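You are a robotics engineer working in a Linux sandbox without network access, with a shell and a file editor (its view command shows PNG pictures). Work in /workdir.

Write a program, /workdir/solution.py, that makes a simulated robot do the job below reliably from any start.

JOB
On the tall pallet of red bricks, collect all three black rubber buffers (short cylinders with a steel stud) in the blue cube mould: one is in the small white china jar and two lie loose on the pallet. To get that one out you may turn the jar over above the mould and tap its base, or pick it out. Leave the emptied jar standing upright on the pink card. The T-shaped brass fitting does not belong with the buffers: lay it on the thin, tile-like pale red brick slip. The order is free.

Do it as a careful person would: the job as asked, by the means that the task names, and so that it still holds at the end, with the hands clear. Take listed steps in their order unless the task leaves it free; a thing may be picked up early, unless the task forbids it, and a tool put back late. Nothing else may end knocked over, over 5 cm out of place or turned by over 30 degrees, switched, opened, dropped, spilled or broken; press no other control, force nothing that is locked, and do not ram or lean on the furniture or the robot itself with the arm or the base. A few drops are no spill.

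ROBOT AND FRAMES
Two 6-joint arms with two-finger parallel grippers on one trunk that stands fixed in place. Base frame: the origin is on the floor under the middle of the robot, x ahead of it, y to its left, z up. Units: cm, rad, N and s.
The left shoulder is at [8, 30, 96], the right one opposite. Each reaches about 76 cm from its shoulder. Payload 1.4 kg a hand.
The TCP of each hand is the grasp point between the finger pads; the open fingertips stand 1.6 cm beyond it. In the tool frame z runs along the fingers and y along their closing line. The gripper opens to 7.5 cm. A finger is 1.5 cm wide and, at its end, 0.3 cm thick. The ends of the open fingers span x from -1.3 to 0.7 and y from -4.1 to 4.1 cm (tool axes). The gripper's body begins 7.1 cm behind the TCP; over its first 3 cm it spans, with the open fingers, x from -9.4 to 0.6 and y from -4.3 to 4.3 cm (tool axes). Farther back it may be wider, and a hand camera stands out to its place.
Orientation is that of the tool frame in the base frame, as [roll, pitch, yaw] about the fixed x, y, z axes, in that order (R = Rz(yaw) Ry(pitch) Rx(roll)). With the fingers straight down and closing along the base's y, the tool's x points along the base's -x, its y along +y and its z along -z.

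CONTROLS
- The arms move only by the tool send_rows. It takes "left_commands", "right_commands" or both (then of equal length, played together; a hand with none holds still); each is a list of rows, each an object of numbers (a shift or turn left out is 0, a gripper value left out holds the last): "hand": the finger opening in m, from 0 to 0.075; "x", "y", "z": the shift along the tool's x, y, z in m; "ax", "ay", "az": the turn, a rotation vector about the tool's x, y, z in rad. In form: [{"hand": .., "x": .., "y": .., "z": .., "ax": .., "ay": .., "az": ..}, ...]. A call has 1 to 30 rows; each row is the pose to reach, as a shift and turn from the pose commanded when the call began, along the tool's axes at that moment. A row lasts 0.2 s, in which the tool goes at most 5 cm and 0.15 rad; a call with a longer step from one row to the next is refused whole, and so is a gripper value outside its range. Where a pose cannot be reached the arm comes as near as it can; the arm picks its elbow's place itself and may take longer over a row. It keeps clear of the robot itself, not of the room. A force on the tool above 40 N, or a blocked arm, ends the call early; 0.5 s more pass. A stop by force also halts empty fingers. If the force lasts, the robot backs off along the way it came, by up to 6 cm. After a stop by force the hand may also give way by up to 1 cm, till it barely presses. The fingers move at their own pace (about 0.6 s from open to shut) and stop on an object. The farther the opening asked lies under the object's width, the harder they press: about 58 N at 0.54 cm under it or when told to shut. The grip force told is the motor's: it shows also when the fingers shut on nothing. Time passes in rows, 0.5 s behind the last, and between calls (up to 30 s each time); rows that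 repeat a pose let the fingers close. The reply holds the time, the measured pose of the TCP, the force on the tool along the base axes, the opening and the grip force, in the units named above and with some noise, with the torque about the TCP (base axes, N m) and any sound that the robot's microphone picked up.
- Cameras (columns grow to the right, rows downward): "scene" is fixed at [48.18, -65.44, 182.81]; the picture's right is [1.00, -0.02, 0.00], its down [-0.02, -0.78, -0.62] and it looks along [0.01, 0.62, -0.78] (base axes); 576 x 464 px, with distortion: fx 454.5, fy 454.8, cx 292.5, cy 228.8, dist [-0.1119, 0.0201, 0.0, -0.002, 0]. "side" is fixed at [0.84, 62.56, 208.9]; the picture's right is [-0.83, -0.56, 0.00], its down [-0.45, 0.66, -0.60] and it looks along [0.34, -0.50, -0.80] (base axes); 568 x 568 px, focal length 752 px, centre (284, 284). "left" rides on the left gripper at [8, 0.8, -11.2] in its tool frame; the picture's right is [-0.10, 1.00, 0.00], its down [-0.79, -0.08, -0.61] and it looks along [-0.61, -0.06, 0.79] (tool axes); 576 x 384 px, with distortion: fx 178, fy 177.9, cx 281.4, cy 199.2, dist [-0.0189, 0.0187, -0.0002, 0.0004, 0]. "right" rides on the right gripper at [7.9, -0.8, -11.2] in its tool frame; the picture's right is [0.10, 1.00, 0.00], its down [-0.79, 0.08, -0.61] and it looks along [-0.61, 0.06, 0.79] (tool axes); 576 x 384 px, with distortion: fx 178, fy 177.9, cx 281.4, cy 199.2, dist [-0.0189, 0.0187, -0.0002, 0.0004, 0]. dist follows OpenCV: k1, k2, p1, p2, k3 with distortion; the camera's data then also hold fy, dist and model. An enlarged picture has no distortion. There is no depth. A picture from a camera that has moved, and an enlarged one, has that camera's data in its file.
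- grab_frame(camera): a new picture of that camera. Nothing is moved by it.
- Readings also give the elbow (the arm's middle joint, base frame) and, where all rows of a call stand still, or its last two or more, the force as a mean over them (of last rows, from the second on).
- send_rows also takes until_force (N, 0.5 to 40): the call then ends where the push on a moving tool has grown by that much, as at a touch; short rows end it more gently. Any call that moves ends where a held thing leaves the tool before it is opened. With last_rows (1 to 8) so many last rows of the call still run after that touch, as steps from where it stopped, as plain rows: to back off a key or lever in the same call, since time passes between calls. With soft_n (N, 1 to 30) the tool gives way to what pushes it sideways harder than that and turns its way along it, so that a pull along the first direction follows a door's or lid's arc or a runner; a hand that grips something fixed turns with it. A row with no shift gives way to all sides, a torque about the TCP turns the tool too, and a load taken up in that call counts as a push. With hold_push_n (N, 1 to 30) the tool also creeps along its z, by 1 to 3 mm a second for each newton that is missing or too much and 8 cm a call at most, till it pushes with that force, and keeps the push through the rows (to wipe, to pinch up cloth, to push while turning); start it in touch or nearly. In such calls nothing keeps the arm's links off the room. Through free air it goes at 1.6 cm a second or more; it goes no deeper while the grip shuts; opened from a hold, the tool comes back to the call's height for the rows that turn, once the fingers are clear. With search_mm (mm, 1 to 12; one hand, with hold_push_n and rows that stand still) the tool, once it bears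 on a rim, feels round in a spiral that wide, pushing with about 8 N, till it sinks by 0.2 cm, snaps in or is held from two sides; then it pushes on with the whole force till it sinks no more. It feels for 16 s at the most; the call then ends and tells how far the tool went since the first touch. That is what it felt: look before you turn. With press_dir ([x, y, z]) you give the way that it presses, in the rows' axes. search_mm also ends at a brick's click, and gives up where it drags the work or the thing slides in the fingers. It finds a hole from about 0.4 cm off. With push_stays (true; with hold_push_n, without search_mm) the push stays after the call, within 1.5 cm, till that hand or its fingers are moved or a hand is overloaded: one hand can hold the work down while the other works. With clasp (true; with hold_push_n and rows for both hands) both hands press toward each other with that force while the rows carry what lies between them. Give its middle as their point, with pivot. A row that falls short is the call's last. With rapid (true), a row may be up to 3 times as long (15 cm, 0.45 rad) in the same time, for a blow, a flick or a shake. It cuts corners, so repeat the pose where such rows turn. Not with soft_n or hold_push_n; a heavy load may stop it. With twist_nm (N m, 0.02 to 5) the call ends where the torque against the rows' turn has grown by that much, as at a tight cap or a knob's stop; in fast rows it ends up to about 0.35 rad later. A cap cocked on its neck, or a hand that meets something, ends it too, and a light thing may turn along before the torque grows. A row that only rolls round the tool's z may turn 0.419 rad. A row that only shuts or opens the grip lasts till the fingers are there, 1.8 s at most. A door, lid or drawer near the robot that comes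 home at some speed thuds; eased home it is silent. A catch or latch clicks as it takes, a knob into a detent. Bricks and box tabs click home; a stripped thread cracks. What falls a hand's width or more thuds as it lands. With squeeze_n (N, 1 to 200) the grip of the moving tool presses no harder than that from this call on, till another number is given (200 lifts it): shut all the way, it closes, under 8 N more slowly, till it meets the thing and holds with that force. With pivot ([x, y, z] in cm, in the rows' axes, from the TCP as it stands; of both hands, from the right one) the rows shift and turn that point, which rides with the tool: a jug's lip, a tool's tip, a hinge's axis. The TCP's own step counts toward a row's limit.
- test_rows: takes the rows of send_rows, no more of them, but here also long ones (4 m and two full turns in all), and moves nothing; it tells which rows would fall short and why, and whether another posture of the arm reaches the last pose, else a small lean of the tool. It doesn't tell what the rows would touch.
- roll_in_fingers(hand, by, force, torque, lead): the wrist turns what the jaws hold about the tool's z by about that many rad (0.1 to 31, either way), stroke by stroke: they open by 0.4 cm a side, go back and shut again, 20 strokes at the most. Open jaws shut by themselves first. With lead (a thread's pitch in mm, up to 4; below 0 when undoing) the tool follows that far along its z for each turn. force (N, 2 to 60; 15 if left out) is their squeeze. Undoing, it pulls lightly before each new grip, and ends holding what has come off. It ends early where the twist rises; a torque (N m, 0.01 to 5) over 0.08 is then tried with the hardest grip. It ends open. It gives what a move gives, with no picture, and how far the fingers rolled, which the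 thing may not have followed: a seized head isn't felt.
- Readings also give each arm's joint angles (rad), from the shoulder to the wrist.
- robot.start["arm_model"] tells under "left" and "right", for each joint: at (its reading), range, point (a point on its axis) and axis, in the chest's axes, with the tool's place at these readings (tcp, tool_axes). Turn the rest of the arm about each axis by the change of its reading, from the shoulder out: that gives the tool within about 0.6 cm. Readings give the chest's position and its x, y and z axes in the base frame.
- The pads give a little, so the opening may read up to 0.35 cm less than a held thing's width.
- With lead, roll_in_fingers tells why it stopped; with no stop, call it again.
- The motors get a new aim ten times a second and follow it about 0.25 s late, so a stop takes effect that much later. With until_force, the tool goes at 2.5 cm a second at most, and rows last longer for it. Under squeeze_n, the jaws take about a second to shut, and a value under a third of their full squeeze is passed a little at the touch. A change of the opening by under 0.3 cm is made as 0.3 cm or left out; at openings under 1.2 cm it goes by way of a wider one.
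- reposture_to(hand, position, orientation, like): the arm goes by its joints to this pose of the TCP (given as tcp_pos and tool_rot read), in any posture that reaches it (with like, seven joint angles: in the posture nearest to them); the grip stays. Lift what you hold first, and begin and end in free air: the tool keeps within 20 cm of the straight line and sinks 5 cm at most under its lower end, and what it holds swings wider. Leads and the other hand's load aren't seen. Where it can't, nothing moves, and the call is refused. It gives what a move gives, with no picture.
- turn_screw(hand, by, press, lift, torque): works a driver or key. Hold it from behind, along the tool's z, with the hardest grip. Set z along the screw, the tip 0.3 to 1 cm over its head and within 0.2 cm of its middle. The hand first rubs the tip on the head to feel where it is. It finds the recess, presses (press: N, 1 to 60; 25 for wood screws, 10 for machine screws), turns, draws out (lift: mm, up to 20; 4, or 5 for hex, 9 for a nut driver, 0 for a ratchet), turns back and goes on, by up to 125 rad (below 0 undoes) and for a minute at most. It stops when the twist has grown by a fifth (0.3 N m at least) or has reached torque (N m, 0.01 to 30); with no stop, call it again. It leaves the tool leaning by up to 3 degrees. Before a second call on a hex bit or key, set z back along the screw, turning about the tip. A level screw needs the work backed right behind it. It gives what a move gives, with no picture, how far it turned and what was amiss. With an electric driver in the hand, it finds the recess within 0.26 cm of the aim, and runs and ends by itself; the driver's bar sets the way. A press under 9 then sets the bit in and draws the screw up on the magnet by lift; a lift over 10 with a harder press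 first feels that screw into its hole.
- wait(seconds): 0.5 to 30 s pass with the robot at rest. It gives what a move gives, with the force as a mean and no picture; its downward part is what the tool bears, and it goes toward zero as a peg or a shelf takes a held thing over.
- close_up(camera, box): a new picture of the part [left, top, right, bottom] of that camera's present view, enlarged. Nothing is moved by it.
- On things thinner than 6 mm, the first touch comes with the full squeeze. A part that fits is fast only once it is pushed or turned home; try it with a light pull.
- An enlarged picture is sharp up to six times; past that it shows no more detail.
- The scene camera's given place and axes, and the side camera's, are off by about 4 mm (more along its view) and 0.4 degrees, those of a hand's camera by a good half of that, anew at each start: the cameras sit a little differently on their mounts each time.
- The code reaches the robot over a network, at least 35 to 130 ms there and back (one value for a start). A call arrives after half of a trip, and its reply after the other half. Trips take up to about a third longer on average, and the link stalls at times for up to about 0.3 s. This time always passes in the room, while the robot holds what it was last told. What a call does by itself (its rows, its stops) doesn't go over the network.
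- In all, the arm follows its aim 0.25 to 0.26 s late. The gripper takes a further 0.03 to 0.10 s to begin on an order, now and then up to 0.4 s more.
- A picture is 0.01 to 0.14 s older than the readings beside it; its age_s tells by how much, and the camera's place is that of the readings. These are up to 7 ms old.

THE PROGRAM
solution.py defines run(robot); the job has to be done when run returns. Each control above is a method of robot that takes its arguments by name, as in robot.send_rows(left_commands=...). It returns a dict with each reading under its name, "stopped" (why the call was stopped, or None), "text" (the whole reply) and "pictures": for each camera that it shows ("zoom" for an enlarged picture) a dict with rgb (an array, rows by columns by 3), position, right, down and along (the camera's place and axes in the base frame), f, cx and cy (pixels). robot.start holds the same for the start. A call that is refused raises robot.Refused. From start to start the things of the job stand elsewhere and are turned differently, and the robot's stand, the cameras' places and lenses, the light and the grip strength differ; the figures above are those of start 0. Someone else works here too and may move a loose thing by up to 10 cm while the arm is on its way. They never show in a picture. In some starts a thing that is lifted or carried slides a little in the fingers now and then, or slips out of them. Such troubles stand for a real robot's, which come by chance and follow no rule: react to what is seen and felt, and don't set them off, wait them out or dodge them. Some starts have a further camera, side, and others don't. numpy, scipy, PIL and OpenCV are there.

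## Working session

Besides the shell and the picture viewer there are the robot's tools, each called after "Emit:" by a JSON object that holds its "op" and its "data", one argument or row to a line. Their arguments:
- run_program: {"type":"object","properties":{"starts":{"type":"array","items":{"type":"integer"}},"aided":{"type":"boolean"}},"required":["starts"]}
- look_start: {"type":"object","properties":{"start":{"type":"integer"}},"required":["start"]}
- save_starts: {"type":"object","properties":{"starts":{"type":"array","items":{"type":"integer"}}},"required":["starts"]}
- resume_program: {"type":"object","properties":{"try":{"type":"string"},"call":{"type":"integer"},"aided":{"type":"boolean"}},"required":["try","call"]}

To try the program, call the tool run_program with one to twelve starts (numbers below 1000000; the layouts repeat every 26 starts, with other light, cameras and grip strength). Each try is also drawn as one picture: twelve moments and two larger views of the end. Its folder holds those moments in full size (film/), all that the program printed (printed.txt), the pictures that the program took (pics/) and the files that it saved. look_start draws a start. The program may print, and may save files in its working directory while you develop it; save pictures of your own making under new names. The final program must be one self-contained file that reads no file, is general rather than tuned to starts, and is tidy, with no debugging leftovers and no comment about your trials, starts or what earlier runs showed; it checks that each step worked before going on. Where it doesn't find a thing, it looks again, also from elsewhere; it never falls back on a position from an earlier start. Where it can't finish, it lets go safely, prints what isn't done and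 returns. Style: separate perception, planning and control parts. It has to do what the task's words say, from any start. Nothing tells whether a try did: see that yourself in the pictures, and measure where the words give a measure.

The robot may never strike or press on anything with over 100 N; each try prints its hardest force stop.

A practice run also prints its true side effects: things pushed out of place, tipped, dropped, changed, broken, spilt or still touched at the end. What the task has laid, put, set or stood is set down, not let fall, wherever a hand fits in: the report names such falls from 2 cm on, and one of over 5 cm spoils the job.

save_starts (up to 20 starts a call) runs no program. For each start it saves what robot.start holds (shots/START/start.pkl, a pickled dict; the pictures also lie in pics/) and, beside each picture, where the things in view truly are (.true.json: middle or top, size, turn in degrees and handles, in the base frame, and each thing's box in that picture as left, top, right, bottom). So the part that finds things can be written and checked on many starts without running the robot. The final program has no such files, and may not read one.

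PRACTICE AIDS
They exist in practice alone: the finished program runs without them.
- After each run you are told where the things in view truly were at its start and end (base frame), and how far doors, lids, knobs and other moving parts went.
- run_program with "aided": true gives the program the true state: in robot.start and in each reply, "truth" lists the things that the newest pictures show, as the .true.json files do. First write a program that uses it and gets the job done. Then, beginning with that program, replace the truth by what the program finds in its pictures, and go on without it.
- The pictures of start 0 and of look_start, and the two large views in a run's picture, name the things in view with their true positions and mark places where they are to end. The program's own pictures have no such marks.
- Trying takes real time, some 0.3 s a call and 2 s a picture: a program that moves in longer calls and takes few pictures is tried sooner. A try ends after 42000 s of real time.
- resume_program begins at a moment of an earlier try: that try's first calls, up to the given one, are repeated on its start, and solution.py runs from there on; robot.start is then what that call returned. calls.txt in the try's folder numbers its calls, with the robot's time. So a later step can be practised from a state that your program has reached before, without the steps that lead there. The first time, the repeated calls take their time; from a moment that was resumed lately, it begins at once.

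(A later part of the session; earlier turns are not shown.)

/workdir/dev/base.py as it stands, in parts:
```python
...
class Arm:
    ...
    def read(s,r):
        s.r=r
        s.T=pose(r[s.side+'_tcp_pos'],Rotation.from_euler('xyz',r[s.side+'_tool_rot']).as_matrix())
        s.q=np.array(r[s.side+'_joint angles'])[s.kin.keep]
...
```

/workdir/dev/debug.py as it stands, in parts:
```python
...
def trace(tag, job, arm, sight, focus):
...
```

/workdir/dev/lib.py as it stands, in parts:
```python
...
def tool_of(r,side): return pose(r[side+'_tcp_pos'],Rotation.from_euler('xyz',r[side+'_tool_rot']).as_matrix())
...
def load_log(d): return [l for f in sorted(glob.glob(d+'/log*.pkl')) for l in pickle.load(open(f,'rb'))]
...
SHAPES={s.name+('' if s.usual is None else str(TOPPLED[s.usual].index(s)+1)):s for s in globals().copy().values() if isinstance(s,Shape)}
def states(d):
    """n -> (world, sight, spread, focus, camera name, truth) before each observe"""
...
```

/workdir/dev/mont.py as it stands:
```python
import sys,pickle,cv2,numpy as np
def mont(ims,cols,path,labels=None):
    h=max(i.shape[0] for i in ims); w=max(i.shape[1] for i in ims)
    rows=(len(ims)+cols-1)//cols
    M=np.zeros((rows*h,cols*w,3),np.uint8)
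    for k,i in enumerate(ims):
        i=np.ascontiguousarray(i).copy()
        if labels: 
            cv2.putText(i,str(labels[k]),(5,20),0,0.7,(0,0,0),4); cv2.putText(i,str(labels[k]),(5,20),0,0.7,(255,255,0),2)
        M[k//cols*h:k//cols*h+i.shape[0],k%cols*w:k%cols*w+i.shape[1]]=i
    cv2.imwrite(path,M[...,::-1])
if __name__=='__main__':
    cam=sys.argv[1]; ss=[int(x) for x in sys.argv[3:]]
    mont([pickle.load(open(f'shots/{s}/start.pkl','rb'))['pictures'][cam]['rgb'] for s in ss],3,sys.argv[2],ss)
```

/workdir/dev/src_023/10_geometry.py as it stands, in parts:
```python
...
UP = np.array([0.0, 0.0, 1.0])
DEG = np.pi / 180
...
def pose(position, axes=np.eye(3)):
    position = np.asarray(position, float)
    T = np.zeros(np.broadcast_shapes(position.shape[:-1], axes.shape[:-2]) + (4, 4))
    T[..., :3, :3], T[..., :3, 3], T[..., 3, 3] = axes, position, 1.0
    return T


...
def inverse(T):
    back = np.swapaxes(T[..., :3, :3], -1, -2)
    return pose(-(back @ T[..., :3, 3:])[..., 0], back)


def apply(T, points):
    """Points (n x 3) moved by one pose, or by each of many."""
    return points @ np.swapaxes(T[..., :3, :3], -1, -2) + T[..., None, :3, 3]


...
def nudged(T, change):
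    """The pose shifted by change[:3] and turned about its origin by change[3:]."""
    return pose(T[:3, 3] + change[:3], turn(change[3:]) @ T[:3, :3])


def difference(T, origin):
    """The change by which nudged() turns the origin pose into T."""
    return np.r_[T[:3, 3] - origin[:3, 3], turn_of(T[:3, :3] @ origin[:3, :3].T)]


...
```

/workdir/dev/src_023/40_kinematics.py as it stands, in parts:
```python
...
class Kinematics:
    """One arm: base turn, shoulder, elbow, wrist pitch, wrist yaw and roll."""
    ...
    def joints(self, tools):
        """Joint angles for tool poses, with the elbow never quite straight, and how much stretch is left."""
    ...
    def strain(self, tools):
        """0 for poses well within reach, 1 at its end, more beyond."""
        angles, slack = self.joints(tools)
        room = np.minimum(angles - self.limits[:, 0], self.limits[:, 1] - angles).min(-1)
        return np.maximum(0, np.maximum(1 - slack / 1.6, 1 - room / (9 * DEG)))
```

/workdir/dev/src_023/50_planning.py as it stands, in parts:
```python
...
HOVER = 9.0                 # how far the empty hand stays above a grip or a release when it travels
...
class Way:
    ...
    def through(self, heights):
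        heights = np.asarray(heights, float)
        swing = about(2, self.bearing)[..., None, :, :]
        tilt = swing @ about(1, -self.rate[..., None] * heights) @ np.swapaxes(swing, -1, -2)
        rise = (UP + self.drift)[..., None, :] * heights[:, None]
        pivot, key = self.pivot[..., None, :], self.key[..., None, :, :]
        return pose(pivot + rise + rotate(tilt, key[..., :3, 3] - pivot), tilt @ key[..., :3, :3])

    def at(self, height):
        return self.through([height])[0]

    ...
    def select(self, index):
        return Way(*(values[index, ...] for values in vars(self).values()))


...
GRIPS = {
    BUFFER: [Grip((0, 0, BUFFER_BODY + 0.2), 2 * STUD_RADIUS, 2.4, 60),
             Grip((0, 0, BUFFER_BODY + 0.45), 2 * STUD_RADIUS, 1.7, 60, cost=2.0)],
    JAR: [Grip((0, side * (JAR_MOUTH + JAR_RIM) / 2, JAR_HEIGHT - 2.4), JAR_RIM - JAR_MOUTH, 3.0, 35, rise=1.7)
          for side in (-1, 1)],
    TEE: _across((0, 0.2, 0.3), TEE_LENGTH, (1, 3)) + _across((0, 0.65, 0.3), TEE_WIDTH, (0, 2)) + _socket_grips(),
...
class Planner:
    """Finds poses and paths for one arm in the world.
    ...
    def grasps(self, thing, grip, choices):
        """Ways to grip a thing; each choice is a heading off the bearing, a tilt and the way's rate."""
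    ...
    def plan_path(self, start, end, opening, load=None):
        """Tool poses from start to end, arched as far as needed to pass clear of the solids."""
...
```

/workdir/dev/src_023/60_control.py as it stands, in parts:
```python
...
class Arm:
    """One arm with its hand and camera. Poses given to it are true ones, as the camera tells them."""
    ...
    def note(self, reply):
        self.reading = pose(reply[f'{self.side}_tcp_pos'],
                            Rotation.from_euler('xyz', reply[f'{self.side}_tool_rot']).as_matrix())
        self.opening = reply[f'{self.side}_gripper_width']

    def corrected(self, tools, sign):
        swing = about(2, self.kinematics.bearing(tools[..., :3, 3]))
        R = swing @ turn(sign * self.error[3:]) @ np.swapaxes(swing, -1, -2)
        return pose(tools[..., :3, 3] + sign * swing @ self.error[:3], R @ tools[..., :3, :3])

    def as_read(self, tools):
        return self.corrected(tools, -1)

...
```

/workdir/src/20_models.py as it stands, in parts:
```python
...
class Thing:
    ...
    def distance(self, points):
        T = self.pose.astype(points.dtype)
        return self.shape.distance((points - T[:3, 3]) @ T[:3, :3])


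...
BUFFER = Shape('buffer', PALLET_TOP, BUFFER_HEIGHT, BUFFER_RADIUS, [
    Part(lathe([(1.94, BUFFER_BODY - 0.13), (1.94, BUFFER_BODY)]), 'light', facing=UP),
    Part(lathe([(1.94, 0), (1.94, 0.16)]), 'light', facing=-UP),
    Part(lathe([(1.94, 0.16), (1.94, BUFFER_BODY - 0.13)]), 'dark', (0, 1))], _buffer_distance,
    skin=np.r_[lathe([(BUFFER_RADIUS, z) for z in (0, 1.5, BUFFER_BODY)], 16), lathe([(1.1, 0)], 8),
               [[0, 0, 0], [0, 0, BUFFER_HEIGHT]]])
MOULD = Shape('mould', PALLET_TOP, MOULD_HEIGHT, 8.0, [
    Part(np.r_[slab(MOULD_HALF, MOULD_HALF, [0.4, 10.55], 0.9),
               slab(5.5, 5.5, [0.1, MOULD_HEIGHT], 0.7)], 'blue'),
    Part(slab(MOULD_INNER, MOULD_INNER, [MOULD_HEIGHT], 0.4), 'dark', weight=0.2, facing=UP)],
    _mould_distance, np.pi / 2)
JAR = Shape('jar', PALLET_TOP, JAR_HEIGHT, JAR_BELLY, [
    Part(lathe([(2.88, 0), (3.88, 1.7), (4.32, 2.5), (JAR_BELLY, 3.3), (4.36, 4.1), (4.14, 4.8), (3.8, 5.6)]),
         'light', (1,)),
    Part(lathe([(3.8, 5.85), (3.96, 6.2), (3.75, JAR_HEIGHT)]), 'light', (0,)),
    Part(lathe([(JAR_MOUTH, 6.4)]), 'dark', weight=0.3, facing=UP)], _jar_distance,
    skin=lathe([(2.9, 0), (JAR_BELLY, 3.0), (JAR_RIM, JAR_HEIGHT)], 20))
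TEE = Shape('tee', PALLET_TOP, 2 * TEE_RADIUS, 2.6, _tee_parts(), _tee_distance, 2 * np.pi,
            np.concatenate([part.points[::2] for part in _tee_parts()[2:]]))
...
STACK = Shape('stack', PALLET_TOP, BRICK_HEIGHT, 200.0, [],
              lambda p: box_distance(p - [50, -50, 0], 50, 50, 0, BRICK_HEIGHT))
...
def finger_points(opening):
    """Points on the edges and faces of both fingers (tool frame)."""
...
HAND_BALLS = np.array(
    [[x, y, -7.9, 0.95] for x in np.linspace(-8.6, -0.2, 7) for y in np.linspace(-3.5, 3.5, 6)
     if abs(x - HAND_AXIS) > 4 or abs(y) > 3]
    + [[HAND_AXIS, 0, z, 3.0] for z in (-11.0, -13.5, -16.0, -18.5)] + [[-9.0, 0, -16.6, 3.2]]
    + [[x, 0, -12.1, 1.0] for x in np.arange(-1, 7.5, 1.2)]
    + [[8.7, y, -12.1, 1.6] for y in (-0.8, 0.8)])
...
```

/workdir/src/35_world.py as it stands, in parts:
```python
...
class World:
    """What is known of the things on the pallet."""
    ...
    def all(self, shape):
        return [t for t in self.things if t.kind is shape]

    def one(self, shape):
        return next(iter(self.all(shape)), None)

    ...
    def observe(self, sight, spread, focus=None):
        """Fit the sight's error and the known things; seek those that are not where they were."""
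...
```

View /workdir/runs/026_start150/film.png

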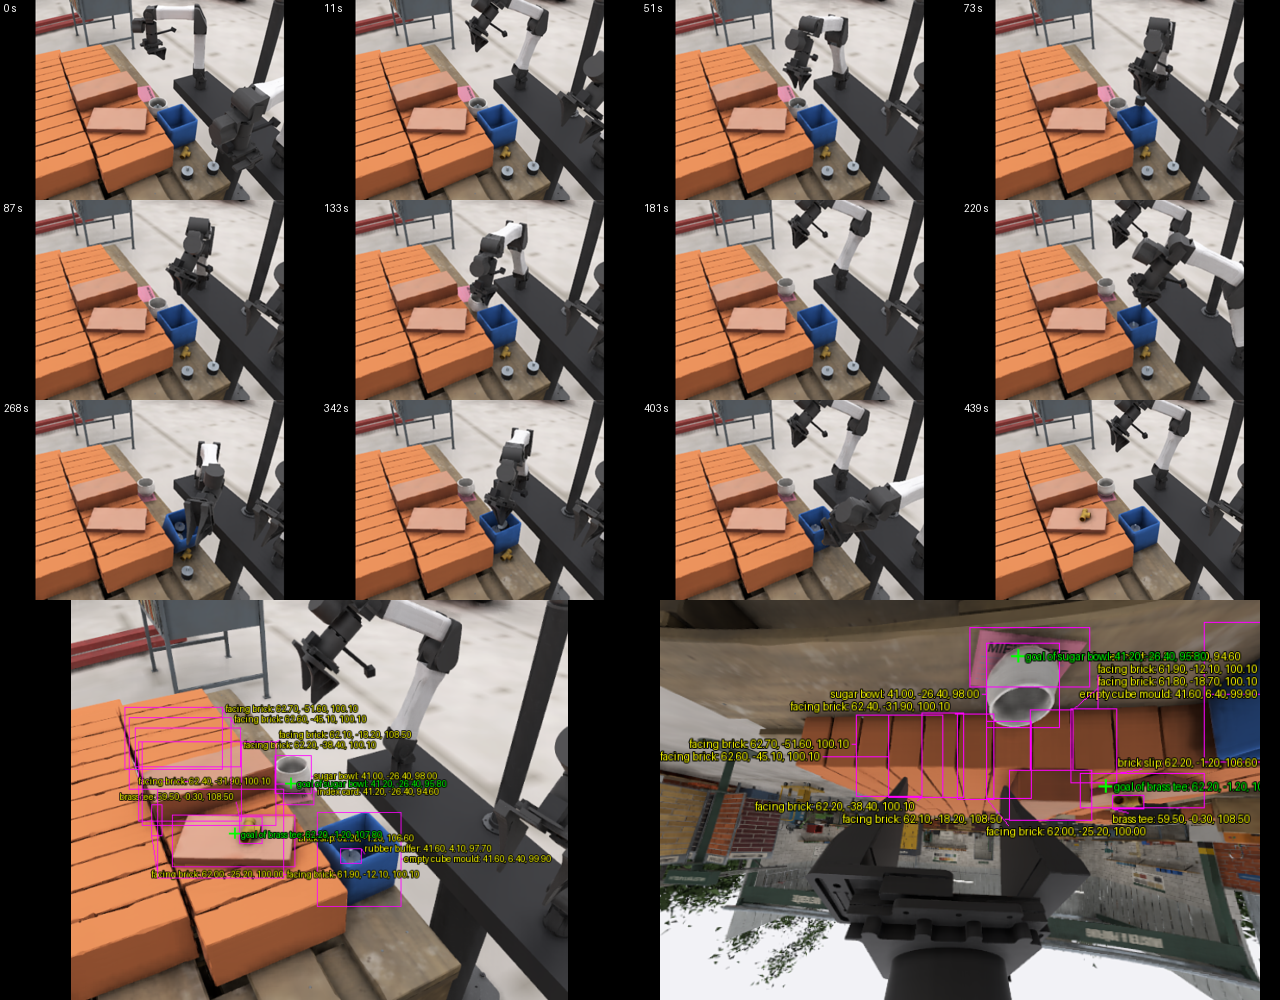

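```bash
cd /workdir && cat > dev/q9.py <<'E'
exec(open('/workdir/dev/lib.py').read())
d='026_start150'
S=states(d); W,s,sp,f=S[24](); W.observe(s,sp,f)
L=load_log('/workdir/runs/'+d); st=L[0][2]
class R: start=st
arm=Arm(R,'right'); arm.note(s.last); arm.error=np.array([0.6,-0.4,-2.6,-1.1*DEG,4.5*DEG,-1*DEG])
import re
T=open('/workdir/runs/'+d+'/trace.txt').read().split('#24')[0]
print([l[:75] for l in T.split('\n') if ' look r' in l][-3:])
e=[l for l in T.split('\n') if ' look r' in l][-1].split('err [')[1].split(']')[0]
arm.error=np.array(e.split(),float)*[1,1,1,DEG,DEG,DEG]
P=Planner(arm.kinematics,arm.as_read,W)
th=min(W.things,key=lambda t:np.linalg.norm(t.place-[47,23,94.5])); g=GRIPS[BUFFER][0]
way=P.grasps(th,g,np.array([[-18.88,58.31,1.44]])*DEG).select(0)
path=P.plan_path(arm.tool,way.at(HOVER),2.4)
M=W.one(MOULD); print(M.place)
for t in list(path[10:])+list(way.through([6,3,0])):
    b=apply(t,HAND_BALLS[:,:3]); print(t[:3,3],'cam',b[-1],'gap %.1f'%(M.distance(b)-HAND_BALLS[:,3]).min(),'strain %.1f'%arm.kinematics.strain(arm.as_read(t)), arm.kinematics.joints(arm.as_read(t))[1].round(1))
E
python dev/q9.py
```

```text
['#16 look r tcp [ 39.4 -22.4 103.6] err [-0.4 -0.3 -0.7 -1.9  4.  -1. ] sli:', '#17 look r tcp [ 39.9 -23.  102.2] err [-0.4 -0.3 -0.8 -1.9  4.4 -1.1] sli:', '#18 look r tcp [ 39.9 -23.2 107.1] err [-0.2 -0.4 -0.9 -1.5  4.8 -1.2] sli:']
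[41.28  5.17 94.5 ]
[ 45.77 -17.31 129.84] cam [ 31.87 -18.81 124.61] gap 25.1 strain 0.0 5.0
[ 46.77 -14.91 130.01] cam [ 33.03 -16.78 124.48] gap 23.5 strain 0.0 4.7
[ 47.68 -12.35 129.95] cam [ 34.1  -14.59 124.18] gap 21.9 strain 0.0 4.4
[ 48.49  -9.64 129.65] cam [ 35.05 -12.25 123.7 ] gap 20.1 strain 0.0 4.2
[ 49.18  -6.79 129.09] cam [ 35.87  -9.77 123.03] gap 18.3 strain 0.0 3.9
[ 49.72  -3.8  128.26] cam [ 36.54  -7.15 122.14] gap 16.4 strain 0.0 3.7
[ 50.11  -0.68 127.15] cam [ 37.03  -4.42 121.02] gap 14.6 strain 0.0 3.5
[ 50.3    2.55 125.74] cam [ 37.32  -1.6  119.65] gap 12.8 strain 0.0 3.4
[ 50.28   5.86 124.02] cam [ 37.39   1.29 118.02] gap 11.0 strain 0.0 3.2
[ 50.02   9.22 121.95] cam [ 37.23   4.22 116.11] gap 9.0 strain 0.0 3.1
[ 49.51  12.61 119.51] cam [ 36.8    7.16 113.89] gap 6.8 strain 0.0 2.9
[ 48.72  15.98 116.64] cam [ 36.11  10.05 111.31] gap 4.2 strain 0.0 2.8
[ 47.65  19.28 113.16] cam [ 35.12  12.84 108.23] gap 1.3 strain 0.0 2.8
[ 46.29  22.51 107.82] cam [ 33.81  15.44 103.71] gap 1.7 strain 0.0 2.8
[ 46.39  22.62 104.89] cam [ 33.74  15.34 101.78] gap 1.6 strain 0.0 2.5
[ 46.48  22.74 101.95] cam [33.71 15.3  99.86] gap 1.6 strain 0.0 2.1
[46.57 22.87 98.99] cam [33.73 15.33 97.95] gap 1.6 strain 0.0 1.6
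```

```bash
cd /workdir && cat > dev/q10.py <<'E'
exec(open('/workdir/dev/lib.py').read())
L=load_log('/workdir/runs/'+sys.argv[1]); st=L[0][2]; side=sys.argv[2]
K=Kinematics(st['arm_model'][side],np.array(st['chest position']))
print(K.limits, K.crook)
n=0
for name,k,r in L[1:]:
    if name=='state': continue
    n+=1
    if int(sys.argv[3])<=n<=int(sys.argv[4]) and name=='send_rows':
        T=tool_of(r,side); q,sl=K.joints(T)
        rows=k[side+'_commands']
        print(n,T[:3,3],'q',np.array(r[side+'_joint angles']),'slack %.2f'%sl,'first',np.array(list(rows[0].values()))[:6]*100,'last',np.array(list(rows[-1].values()))[:6]*100)
        print('    ',[l for l in r['text'].split('\n') if 'reach' in l])
E
python dev/q10.py 026_start154 right 46 62; python dev/q10.py 026_start153 left 122 131; grep -h "out of reach" runs/02[1-6]*/trace.txt | sed 's/.*hand out of reach//' | cut -c1-200
```

```text
[[-2.58  3.02]
 [-1.54  2.06]
 [ 0.03  3.05]
 [-1.54  1.54]
 [ 0.03  3.11]
 [-2.06  2.06]] 0.23987381544102954
46 [ 67.13 -13.63 100.31] q [ 0.25  0.67  0.    1.24  0.1   1.52 -0.  ] slack 6.29 first [0. 0. 0. 0. 0. 0.] last [0. 0. 0. 0. 0. 0.]
     []
47 [ 66.39 -13.87 101.06] q [ 0.25  0.68  0.    1.12  0.29  1.52 -0.01] slack 4.92 first [-0.96  0.13 -0.37 -0.1   0.34 -1.25] last [-2.97  0.27 -1.35 -0.17  0.78 -1.61]
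     []
48 [ 66.89 -13.6  102.11] q [ 0.25  0.68  0.    1.11  0.26  1.53 -0.  ] slack 4.81 first [-1.39  0.11 -0.67 -0.01 -3.25  0.94] last [-2.98  0.26 -0.95 -0.09 -8.24  1.3 ]
     []
49 [ 67.15 -13.65 103.47] q [ 0.25  0.66  0.    1.11  0.23  1.52 -0.01] slack 4.85 first [-0.87 -0.17 -0.38 -0.41 -2.57 -0.14] last [-1.22 -0.22 -0.48 -0.61 -3.8  -0.35]
     []
50 [ 73.58 -23.55 104.47] q [0.11 0.9  0.   0.7  0.36 1.63 0.07] slack 1.34 first [ 0.08 -1.86 -0.74  5.08  3.97  3.02] last [ -1.26 -11.59   3.24  25.85  -4.52  12.48]
     []
53 [ 74.09 -23.07 103.28] q [0.12 0.93 0.   0.7  0.33 1.71 0.17] slack 1.34 first [ 0.06  0.51  0.01  0.36 -0.18  1.54] last [ 1.24  0.71  0.91  5.55 -0.25 10.42]
     []
56 [ 74.64 -22.6  102.02] q [0.13 0.98 0.   0.65 0.35 1.7  0.19] slack 1.06 first [-0.19  0.34 -0.19 -1.45  0.28  1.15] last [ 1.18  0.27  0.8  -1.14  2.35  0.57]
     []
57 [ 74.09 -22.79 100.81] q [0.13 0.98 0.   0.65 0.39 1.71 0.18] slack 1.06 first [0. 0. 0. 0. 0. 0.] last [0. 0. 0. 0. 0. 0.]
     ['right hand out of reach, approached as far as the arm can: row 1 (row 1: the arm is stretched; short by 0.0 cm and 0.122 rad)']
58 [ 74.21 -22.3  104.71] q [0.13 1.08 0.   0.32 0.59 1.71 0.18] slack 0.01 first [-1.99  0.1  -1.47  0.03 -2.46  0.72] last [ -7.69   0.41  -5.22  -1.02 -12.31   2.58]
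     ['right hand out of reach, approached as far as the arm can: row 1 (row 1: the arm is stretched; short by 3.0 cm and 0.017 rad)']
59 [ 73.28 -22.6  111.48] q [0.13 0.92 0.   0.46 0.48 1.73 0.2 ] slack 0.32 first [-0.58  0.14 -0.36  0.09 -2.69  1.08] last [ -6.71   0.79  -4.25  -1.72 -14.67   3.51]
     []
60 [ 73.21 -22.65 112.11] q [0.13 0.9  0.   0.49 0.46 1.71 0.19] slack 0.37 first [-0.79  0.31 -0.44 -1.9  -1.6  -0.72] last [-1.29  0.43 -0.7  -2.6  -2.56 -1.01]
     []
61 [ 31.87 -34.13 115.83] q [-0.16 -0.31  0.    1.45  1.28  1.57  0.02] slack 9.22 first [-0.32 -1.47 -1.5   1.99  3.73 -0.78] last [  6.19 -12.85 -40.65  17.91  58.7   -4.18]
     []
[[-2.58  3.02]
 [-1.54  2.06]
 [ 0.03  3.05]
 [-1.54  1.54]
 [ 0.03  3.11]
 [-2.06  2.06]] 0.2399711873855966
122 [ 63.75  -2.24 113.81] q [0.52 0.74 0.   0.74 0.33 1.67 0.31] slack 1.66 first [-2.28  0.62 -1.02 -7.83 -0.93  3.74] last [-22.6    9.2   11.4  -74.42 -61.76 -63.81]
     []
125 [ 66.58  -3.23 111.  ] q [0.52 0.85 0.   0.72 0.18 1.71 0.2 ] slack 1.51 first [-0.03  0.1   0.32 -0.07 -1.47  2.51] last [ 1.98  0.97  3.44 -1.37 -5.48 11.14]
     []
128 [ 64.62  -2.11 108.35] q [0.53 0.96 0.   0.41 0.61 1.72 0.15] slack 0.19 first [ 0.05 -0.06  0.01 -0.22  1.92  0.64] last [ 5.07  1.33 -2.14 -5.35 29.47  9.11]
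     []
129 [ 61.04  -0.11 114.84] q [0.53 0.83 0.   0.38 0.76 1.72 0.16] slack 0.15 first [-0.72 -0.04 -0.57  0.24 -1.19 -0.83] last [ -7.17  -0.07  -7.78   1.53 -10.57  -3.04]
     []
130 [ 61.2   -0.33 116.28] q [0.53 0.81 0.   0.4  0.71 1.73 0.16] slack 0.19 first [-0.6  -0.05 -0.08  0.29 -2.23  0.5 ] last [-1.92 -0.17 -0.51  0.64 -6.37  0.95]
     []
131 [ 60.88  -0.05 118.08] q [0.53 0.8  0.   0.36 0.72 1.72 0.15] slack 0.10 first [ 0.17  0.18  0.17  0.1   0.67 -0.02] last [-0.78  0.25 -0.6   0.47 -0.99 -0.27]
     []
, approached as far as the arm can: row 3 (row 3: the arm is stretched; short by 0.5 cm and 0.035 rad)
, approached as far as the arm can: row 1 (row 1: the arm is stretched; short by 1.0 cm and 0.017 rad)
, approached as far as the arm can: row 2 (row 2: the arm is stretched; short by 1.3 cm and 0.017 rad)
, approached as far as the arm can: row 2 (row 2: the arm is stretched; short by 1.8 cm and 0.0 rad)
, approached as far as the arm can: row 13 (row 13: the arm is stretched; short by 0.9 cm and 0.0 rad)
, approached as far as the arm can: row 1 (row 1: the arm can't take that pose from this posture; short by 0.0 cm and 0.052 rad)
, approached as far as the arm can: row 1 (row 1: joint 4 at its end (1 is at the shoulder); short by 0.6 cm and 0.017 rad)
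, approached as far as the arm can: row 1 (row 1: the arm is stretched; short by 0.0 cm and 0.122 rad)
, approached as far as the arm can: row 1 (row 1: the arm is stretched; short by 3.0 cm and 0.017 rad)Traceback (most recent call last):
  File "/workdir/dev/q10.py", line 11, in <module>
    rows=k[side+'_commands']
         ~^^^^^^^^^^^^^^^^^^
KeyError: 'right_commands'
```

```bash
cd /workdir && cat > dev/q11.py <<'E'
# collect travels from logs
exec(open('/workdir/dev/lib.py').read())
import re,os
out=[]
for d in sorted(glob.glob('/workdir/runs/02[16]_*')):
    L=load_log(d); st=L[0][2]
    errs={int(m.group(1)):(m.group(2),np.array(m.group(3).split(),float)*[1,1,1,DEG,DEG,DEG]) for m in re.finditer(r'#(\d+) look (\w) tcp \[[^\]]*\] err \[([^\]]*)\]',open(d+'/trace.txt').read())}
    last=st; err={'l':np.zeros(6),'r':np.zeros(6)}; pend={}
    for name,k,r in L[1:]:
        if name=='send_rows':
            side='left' if 'left_commands' in k else 'right'
            a,b=tool_of(last,side),tool_of(r,side)
            if np.linalg.norm(a[:3,3]-b[:3,3])>9 and side not in pend: pend[side]=dict(run=os.path.basename(d),side=side,a=a,b=b,err=err[side[0]],w=r[side+'_gripper_width'],held=r[side+'_finger_force']>10,model=st['arm_model'][side],chest=st['chest position'])
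            elif np.linalg.norm(a[:2,3]-b[:2,3])>7 and side in pend: pend[side].update(a=a,b=b)
        if name=='state' and r['n'] in errs:
            s,e=errs[r['n']]; side={'l':'left','r':'right'}[s]
            if side in pend and any(f for *_,f in r['things']) and np.linalg.norm((pend[side]['a']-pend[side]['b'])[:2,3])>7: out.append(dict(pend[side],things=r['things'],stack=r['stack'],new=e,n=r['n']))
            err[s]=e; pend={}
        if 'left_tcp_pos' in r: last=r
pickle.dump(out,open('/workdir/dev/travels.pkl','wb')); print(len(out))
D=np.array([t['new']-t['err'] for t in out])/[1,1,1,DEG,DEG,DEG]
print('sd',D.std(0),'max',abs(D).max(0),'p95',np.percentile(abs(D),95,0))
E
python dev/q11.py
cat > dev/q12.py <<'E'
exec(open('/workdir/dev/lib.py').read())
T=pickle.load(open('/workdir/dev/travels.pkl','rb')); rows=[]; t0=time.time()
for t in T:
    arm=Arm.__new__(Arm); arm.kinematics=Kinematics(t['model'],np.array(t['chest'])); arm.error=t['new']
    W=World(); W.things=[Thing(SHAPES[n],P) for n,P,_,_ in t['things']]; W.stack=Thing(STACK,t['stack'])
    P=Planner(arm.kinematics,arm.as_read,W); a,b=arm.corrected(t['a'],1),arm.corrected(t['b'],1)
    load=None
    if t['held']:
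        sh=TEE if t['w']>1 else BUFFER if len(W.all(BUFFER))<3 else JAR
        load=apply(inverse(a)@pose(a[:3,3]-UP*{TEE:1.9,BUFFER:4.7,JAR:6}[sh]),sh.skin)
    path=np.r_[[a],P.plan_path(a,b,t['w'],load)]
    dense=np.array([nudged(x,difference(y,x)*f) for x,y in zip(path,path[1:]) for f in (0,.33,.66)]+[b])
    pts=np.r_[HAND_BALLS,np.c_[finger_points(t['w']),np.zeros(140)]]
    if load is not None: pts=np.r_[pts,np.c_[load,0*load[:,0]]]
    g=np.min([(s.distance(apply(dense,pts[:,:3]))-pts[:,3]).min(1) for s in W.solids],0)
    rows.append((g.min(),g[0],g[-1],g.argmin()/len(g),t['run'],t['n'],t['held'],dense[:,2,3].max()))
rows.sort(); print(time.time()-t0)
for r in rows[:22]: print('min %.1f start %.1f end %.1f at %.2f %s #%d held %s top %.0f'%r)
R=np.array([r[:3]+r[-1:] for r in rows]); print('n<2',(R[:,0]<2).sum(),'n<3',(R[:,0]<3).sum(),'end<3',(R[:,2]<3).sum(),'dips',(R[:,0]<np.minimum(R[:,1:3].min(1),3)-0.3).sum(),len(R),'top',np.percentile(R[:,3],[50,90,100]))
E
python dev/q12.py
```

```text
251
sd [0.36 0.42 0.39 0.83 0.71 0.87] max [1.7 1.8 1.7 2.8 3.1 6.1] p95 [0.7  0.8  0.9  1.7  1.55 1.45]
107.16875410079956
min -0.1 start -0.1 end 4.9 at 0.00 021_start100 #12 held False top 131
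min 0.0 start 0.0 end 2.3 at 0.00 026_start155 #16 held True top 105
min 0.1 start 0.1 end 5.4 at 0.00 021_start135 #12 held False top 130
min 0.1 start 0.8 end 2.9 at 0.03 026_start152 #34 held True top 128
min 0.2 start 0.2 end 6.7 at 0.00 021_start139 #12 held False top 126
min 0.2 start 20.1 end 0.2 at 0.99 026_start150 #31 held False top 118
min 0.3 start 0.3 end 6.3 at 0.00 026_start149 #12 held False top 127
min 0.3 start 0.3 end 6.4 at 0.00 026_start153 #12 held False top 126
min 0.4 start 0.9 end 1.4 at 0.03 021_start143 #42 held True top 124
min 0.4 start 0.4 end 5.3 at 0.00 026_start150 #12 held False top 122
min 0.5 start 5.5 end 0.5 at 0.99 026_start152 #31 held False top 120
min 0.5 start 0.5 end 5.7 at 0.00 026_start133 #12 held False top 127
min 0.5 start 0.5 end 6.4 at 0.00 021_start136 #13 held False top 126
min 0.5 start 18.7 end 0.6 at 0.97 021_start146 #31 held False top 122
min 0.6 start 0.9 end 4.1 at 0.01 021_start146 #34 held True top 122
min 0.7 start 0.9 end 3.4 at 0.01 026_start150 #28 held True top 128
min 0.8 start 0.8 end 6.0 at 0.00 021_start142 #14 held False top 123
min 1.1 start 19.4 end 1.1 at 0.99 021_start143 #39 held False top 116
min 1.1 start 7.7 end 1.1 at 0.99 021_start145 #23 held True top 116
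min 1.2 start 1.7 end 3.1 at 0.04 021_start100 #34 held True top 125
min 1.2 start 1.8 end 3.8 at 0.03 021_start139 #28 held True top 124
min 1.2 start 1.2 end 2.9 at 0.00 026_start149 #16 held True top 104
n<2 53 n<3 129 end<3 85 dips 15 251 top [115.37 121.13 130.6 ]
```

```bash
cd /workdir && cat > dev/q13.py <<'E'
import glob,re,sys,numpy as np
for f in sorted(glob.glob('/workdir/runs/%s_*/trace.txt'%sys.argv[1])):
    T=open(f).read().split('\n'); chain=[]
    for i,l in enumerate(T):
        if l.startswith('      miss'):
            m=np.array(l.split('[')[1].strip(']').split(),float)
            if np.linalg.norm(m[:3])>1 or np.linalg.norm(m[3:])>5.7: chain.append((T[i-1],m))
            else:
                if len(chain)>=2 or chain and np.linalg.norm(chain[0][1][:3])>2.2:
                    print(f.split('/')[-2],chain[0][0].split()[1],'w',chain[0][0].split(' w ')[1][:10],*[c[1][:3] for c in chain])
                chain=[]
        elif l.startswith('#'):
            if len(chain)>=2: print(f.split('/')[-2],chain[0][0].split()[1],'w',chain[0][0].split(' w ')[1][:10],*[c[1][:3] for c in chain],'END')
            chain=[]
E
python dev/q13.py '02[0-6]'
```

```text
020_start100 48 w 0.68 42.8  [-0.37 -0.1  -1.63] [-0.25 -0.3   1.27]
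021_start135 131 w 4.59 53.1  [-1.93  0.29  1.73] [ 3.02 -1.2  -4.66] [  6.33  -2.3  -10.07]
021_start136 127 w 6.99 0.1 N [ 3.75 -1.6  -7.35] [ 2.53 -1.03 -5.49]
021_start143 56 w 3.06 0.1   [0.44 0.06 0.96] [0.44 0.06 0.96] [ 0.06 -0.07 -1.41]
021_start145 126 w 6.98 0.0   [ 0.28 -0.02 -1.46] [-0.24 -0.04  1.17]
023_start136 55 w 4.65 51.0  [-0.17  0.17  1.29] [ 0.05 -0.1  -1.31]
024_start146 53 w 0.0 38.3 N [-0.06 -0.12 -2.19] [-0.43 -0.4  -0.88] [-0.44 -0.45 -1.07]
026_start149 56 w 2.97 0.0   [ 0.09 -0.03  1.04] [-0.11 -0.02 -1.06]
026_start150 84 w 2.37 0.1   [ 0.54 -0.86  6.07] [ 0.29 -0.41  6.17] [-0.24  0.74  6.38] [-0.09  1.48  6.21] [-0.68 -0.28 -7.92] [-0.5  -0.79 -6.46]
026_start153 128 w 4.6 57.7   [-2.71  1.58 -0.14] [-1.14  0.63 -2.71] [-0.98  0.42 -1.27] [-1.3   0.69  0.53] [-0.93  0.6  -1.06]
026_start153 140 w 4.6 58.4   [ 0.16 -0.1   1.05] [ 0.02 -0.07  1.07]
026_start154 47 w 0.58 31.6  [-0.74 -0.24 -2.05] [-0.24  0.03 -1.  ]
026_start154 56 w 0.58 32.5  [0.35 0.27 1.43] [ 1.11  0.64 -2.94] [ 0.21 -0.13 -1.13]
```

```bash
cd /workdir && grep -B6 -A12 "send 131 " runs/021_start135/trace.txt | cut -c1-300;  grep -B9 -A9 "send 127 " runs/021_start136/trace.txt | cut -c1-300; grep -B9 -A4 "send 47 " runs/026_start154/trace.txt | grep send | cut -c1-150
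```

```text
#36 look l tcp [ 64.1   6.7 114.4] err [ 1.2  0.  -0.6  0.8  2.3  0.4] *sli:1.0/0.91 thi:0.5/0.60 [ 71.87   3.81 105.7 ]
release cost 1.1 [ 4.53  0.13 12.05  9.45  0.16  0.01  0.7   0.07]
   send 128 t=386.7 rows 7 l aim-read [ 0.38 -0.14  0.42 -0.34 -1.24 -0.09] F [4.5, -1.8, 0.9] w 4.59 52.7   
      miss [-0.08  0.13 -0.89  0.33  1.   -0.16]
held [-0.02 -0.21 -0.03  7.31 -6.87  6.75] 4.59
#37 look l tcp [ 65.3   6.3 110.2] err [ 1.  -0.2 -0.8  0.8  1.6  0.5] *sli:0.7/0.98 thi:0.4/0.86 [ 72.04   3.77 105.7 ]
   send 131 t=388.0 rows 7 l aim-read [ 2.32 -0.46 -0.88 -0.89  1.69  0.41] F [0.7, -1.0, 0.6] w 4.59 53.1 NOT ARRIVED  left hand out of reach, approached as far as the arm can: row 3 (row 3: the arm is stretched; short by 0.5 cm and 0.035 rad)
      miss [-1.93  0.29  1.73 -0.14 -3.52 -0.42]
at release, off [-1.85  0.22  1.27] 4.59
   send 133 t=390.7 rows 2 l aim-read [-0.06  0.05 -0.72  0.55  0.87 -0.08] F [-1.5, -0.3, -0.2] w 5.99 0.0   
   send 134 t=391.5 rows 9 l aim-read [-3.37  1.24  5.94  0.    2.39  0.31] F [0.4, -0.3, 0.6] w 5.99 0.0 NOT ARRIVED  left hand out of reach, approached as far as the arm can: row 1 (row 1: the arm is stretched; short by 1.0 cm and 0.017 rad)
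      miss [ 3.02 -1.2  -4.66 -0.63 -3.8  -0.28]
SETBACK place the arm was stopped on its way
   send 135 t=392.4 rows 17 l aim-read [-6.68  2.34 10.69  0.11  2.23  0.37] F [2.5, -1.4, -1.3] w 5.99 0.0 NOT ARRIVED  left hand out of reach, approached as far as the arm can: row 2 (row 2: the arm is stretched; short by 1.3 cm and 0.017 rad)
      miss [  6.33  -2.3  -10.07  -0.49  -2.78  -0.23]
SETBACK transfer the arm was stopped on its way
   send 136 t=397.4 rows 19 l aim-read [-0.06 -0.02 -0.27  0.26  0.84 -0.28] F [1.3, -2.5, -0.4] w 5.99 0.1   
      miss [-0.28 -0.01  0.14 -0.33 -0.56  0.06]
#38 overview None None mou:1.0/0.91 sli:1.0/0.98 thi:1.0/0.86 car:0.7/0.98 buf:1.0/0.83 jar:1.0/0.94 buf:0.5/0.90 tee:1.0/0.63 
release cost 1.8 [ 5.49  0.34 14.89 20.31 -2.41  0.    0.62  0.06]
   send 122 t=337.6 rows 7 l aim-read [ 0.39 -0.11  0.55 -0.63 -1.66 -0.19] F [-13.0, 7.2, -5.8] w 4.6 50.9   
      miss [-0.    0.14 -0.08  0.42  0.5   0.02]
held [-0.03  0.09 -0.02 -1.37 -4.18 -2.13] 4.6
#36 look l tcp [ 67.2   2.3 110.9] err [ 0.5 -0.5 -0.1  0.9  0.4  0.3] *sli:0.4/1.00 thi:0.1/1.00 [ 74.17  -0.27 105.7 ]
   send 125 t=339.7 rows 6 l aim-read [-0.02  0.17  0.21  0.    0.33  0.06] F [4.7, -2.8, 1.0] w 4.62 50.5   
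      miss [ 0.37 -0.34  0.14 -0.96 -1.49 -0.26]
at release, off [ 0.45 -0.38 -0.  ] 4.62
   send 126 t=341.3 rows 2 l aim-read [-0.1   0.27  0.51 -0.06  0.23  0.12] F [0.0, 0.5, 0.1] w 6.99 0.0   
   send 127 t=342.2 rows 12 l aim-read [-3.96  1.6   7.15  0.38  0.57  0.28] F [-1.9, 1.3, 0.0] w 6.99 0.1 NOT ARRIVED  left hand out of reach, approached as far as the arm can: row 2 (row 2: the arm is stretched; short by 1.8 cm and 0.0 rad)
      miss [ 3.75 -1.6  -7.35 -0.11  0.01  0.04]
SETBACK place the arm was stopped on its way
   send 128 t=345.4 rows 19 l aim-read [-2.89  1.06  6.17 -1.18 -1.56 -0.12] F [1.7, -0.1, -1.7] w 6.99 0.1 NOT ARRIVED  left hand out of reach, approached as far as the arm can: row 13 (row 13: the arm is stretched; short by 0.9 cm and 0.0 rad)
      miss [ 2.53 -1.03 -5.49  0.69  1.04  0.31]
SETBACK transfer the arm was stopped on its way
   send 129 t=349.9 rows 19 l aim-read [ 0.17  0.04 -0.65  0.35  1.06  0.03] F [1.0, 1.3, 4.2] w 6.99 0.1   
      miss [-0.49 -0.08  0.52 -0.44 -0.77 -0.26]
#37 overview None None mou:1.0/0.91 sli:1.0/0.99 thi:1.0/0.86 car:0.7/1.00 buf:0.2/1.00 jar:1.0/0.96 buf:0.7/0.89 buf:0.8/0.27 tee:1.0/0.66 
   send 131 t=353.0 rows 7 l aim-read [ 0.72 -0.12 -0.7   0.54  0.78  0.08] F [-1.6, 1.5, -1.4] w 7.5 0.1   
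   send 42 t=112.8 rows 5 r aim-read [-0.04 -0.13 -0.7   0.13  0.54 -0.17] F [1.8, 0.4, 2.1] w 3.03 0.1   
   send 45 t=113.9 rows 1 r aim-read [-0.08 -0.16 -0.9   0.06  0.93 -0.17] F [-3.9, 0.0, 1.2] w 3.03 0.0   
   send 46 t=115.9 rows 2 r aim-read [-0.12 -0.24 -0.95 -0.29  1.13 -0.21] F [0.1, -0.2, 1.0] w 0.61 41.0   
   send 47 t=117.9 rows 4 r aim-read [ 0.66  0.22  1.56  0.56 -2.96  0.06] F [-7.6, -0.8, -3.5] w 0.58 31.6   
   send 48 t=119.2 rows 3 r aim-read [ 0.56  0.32  3.61  1.85 -5.22  0.14] F [-4.2, -2.3, -4.8] w 0.58 32.2   
   send 49 t=120.2 rows 2 r aim-read [-0.06 -0.15 -0.06 -0.18  0.06 -0.05] F [3.6, 1.1, -1.2] w 0.58 32.4   
```

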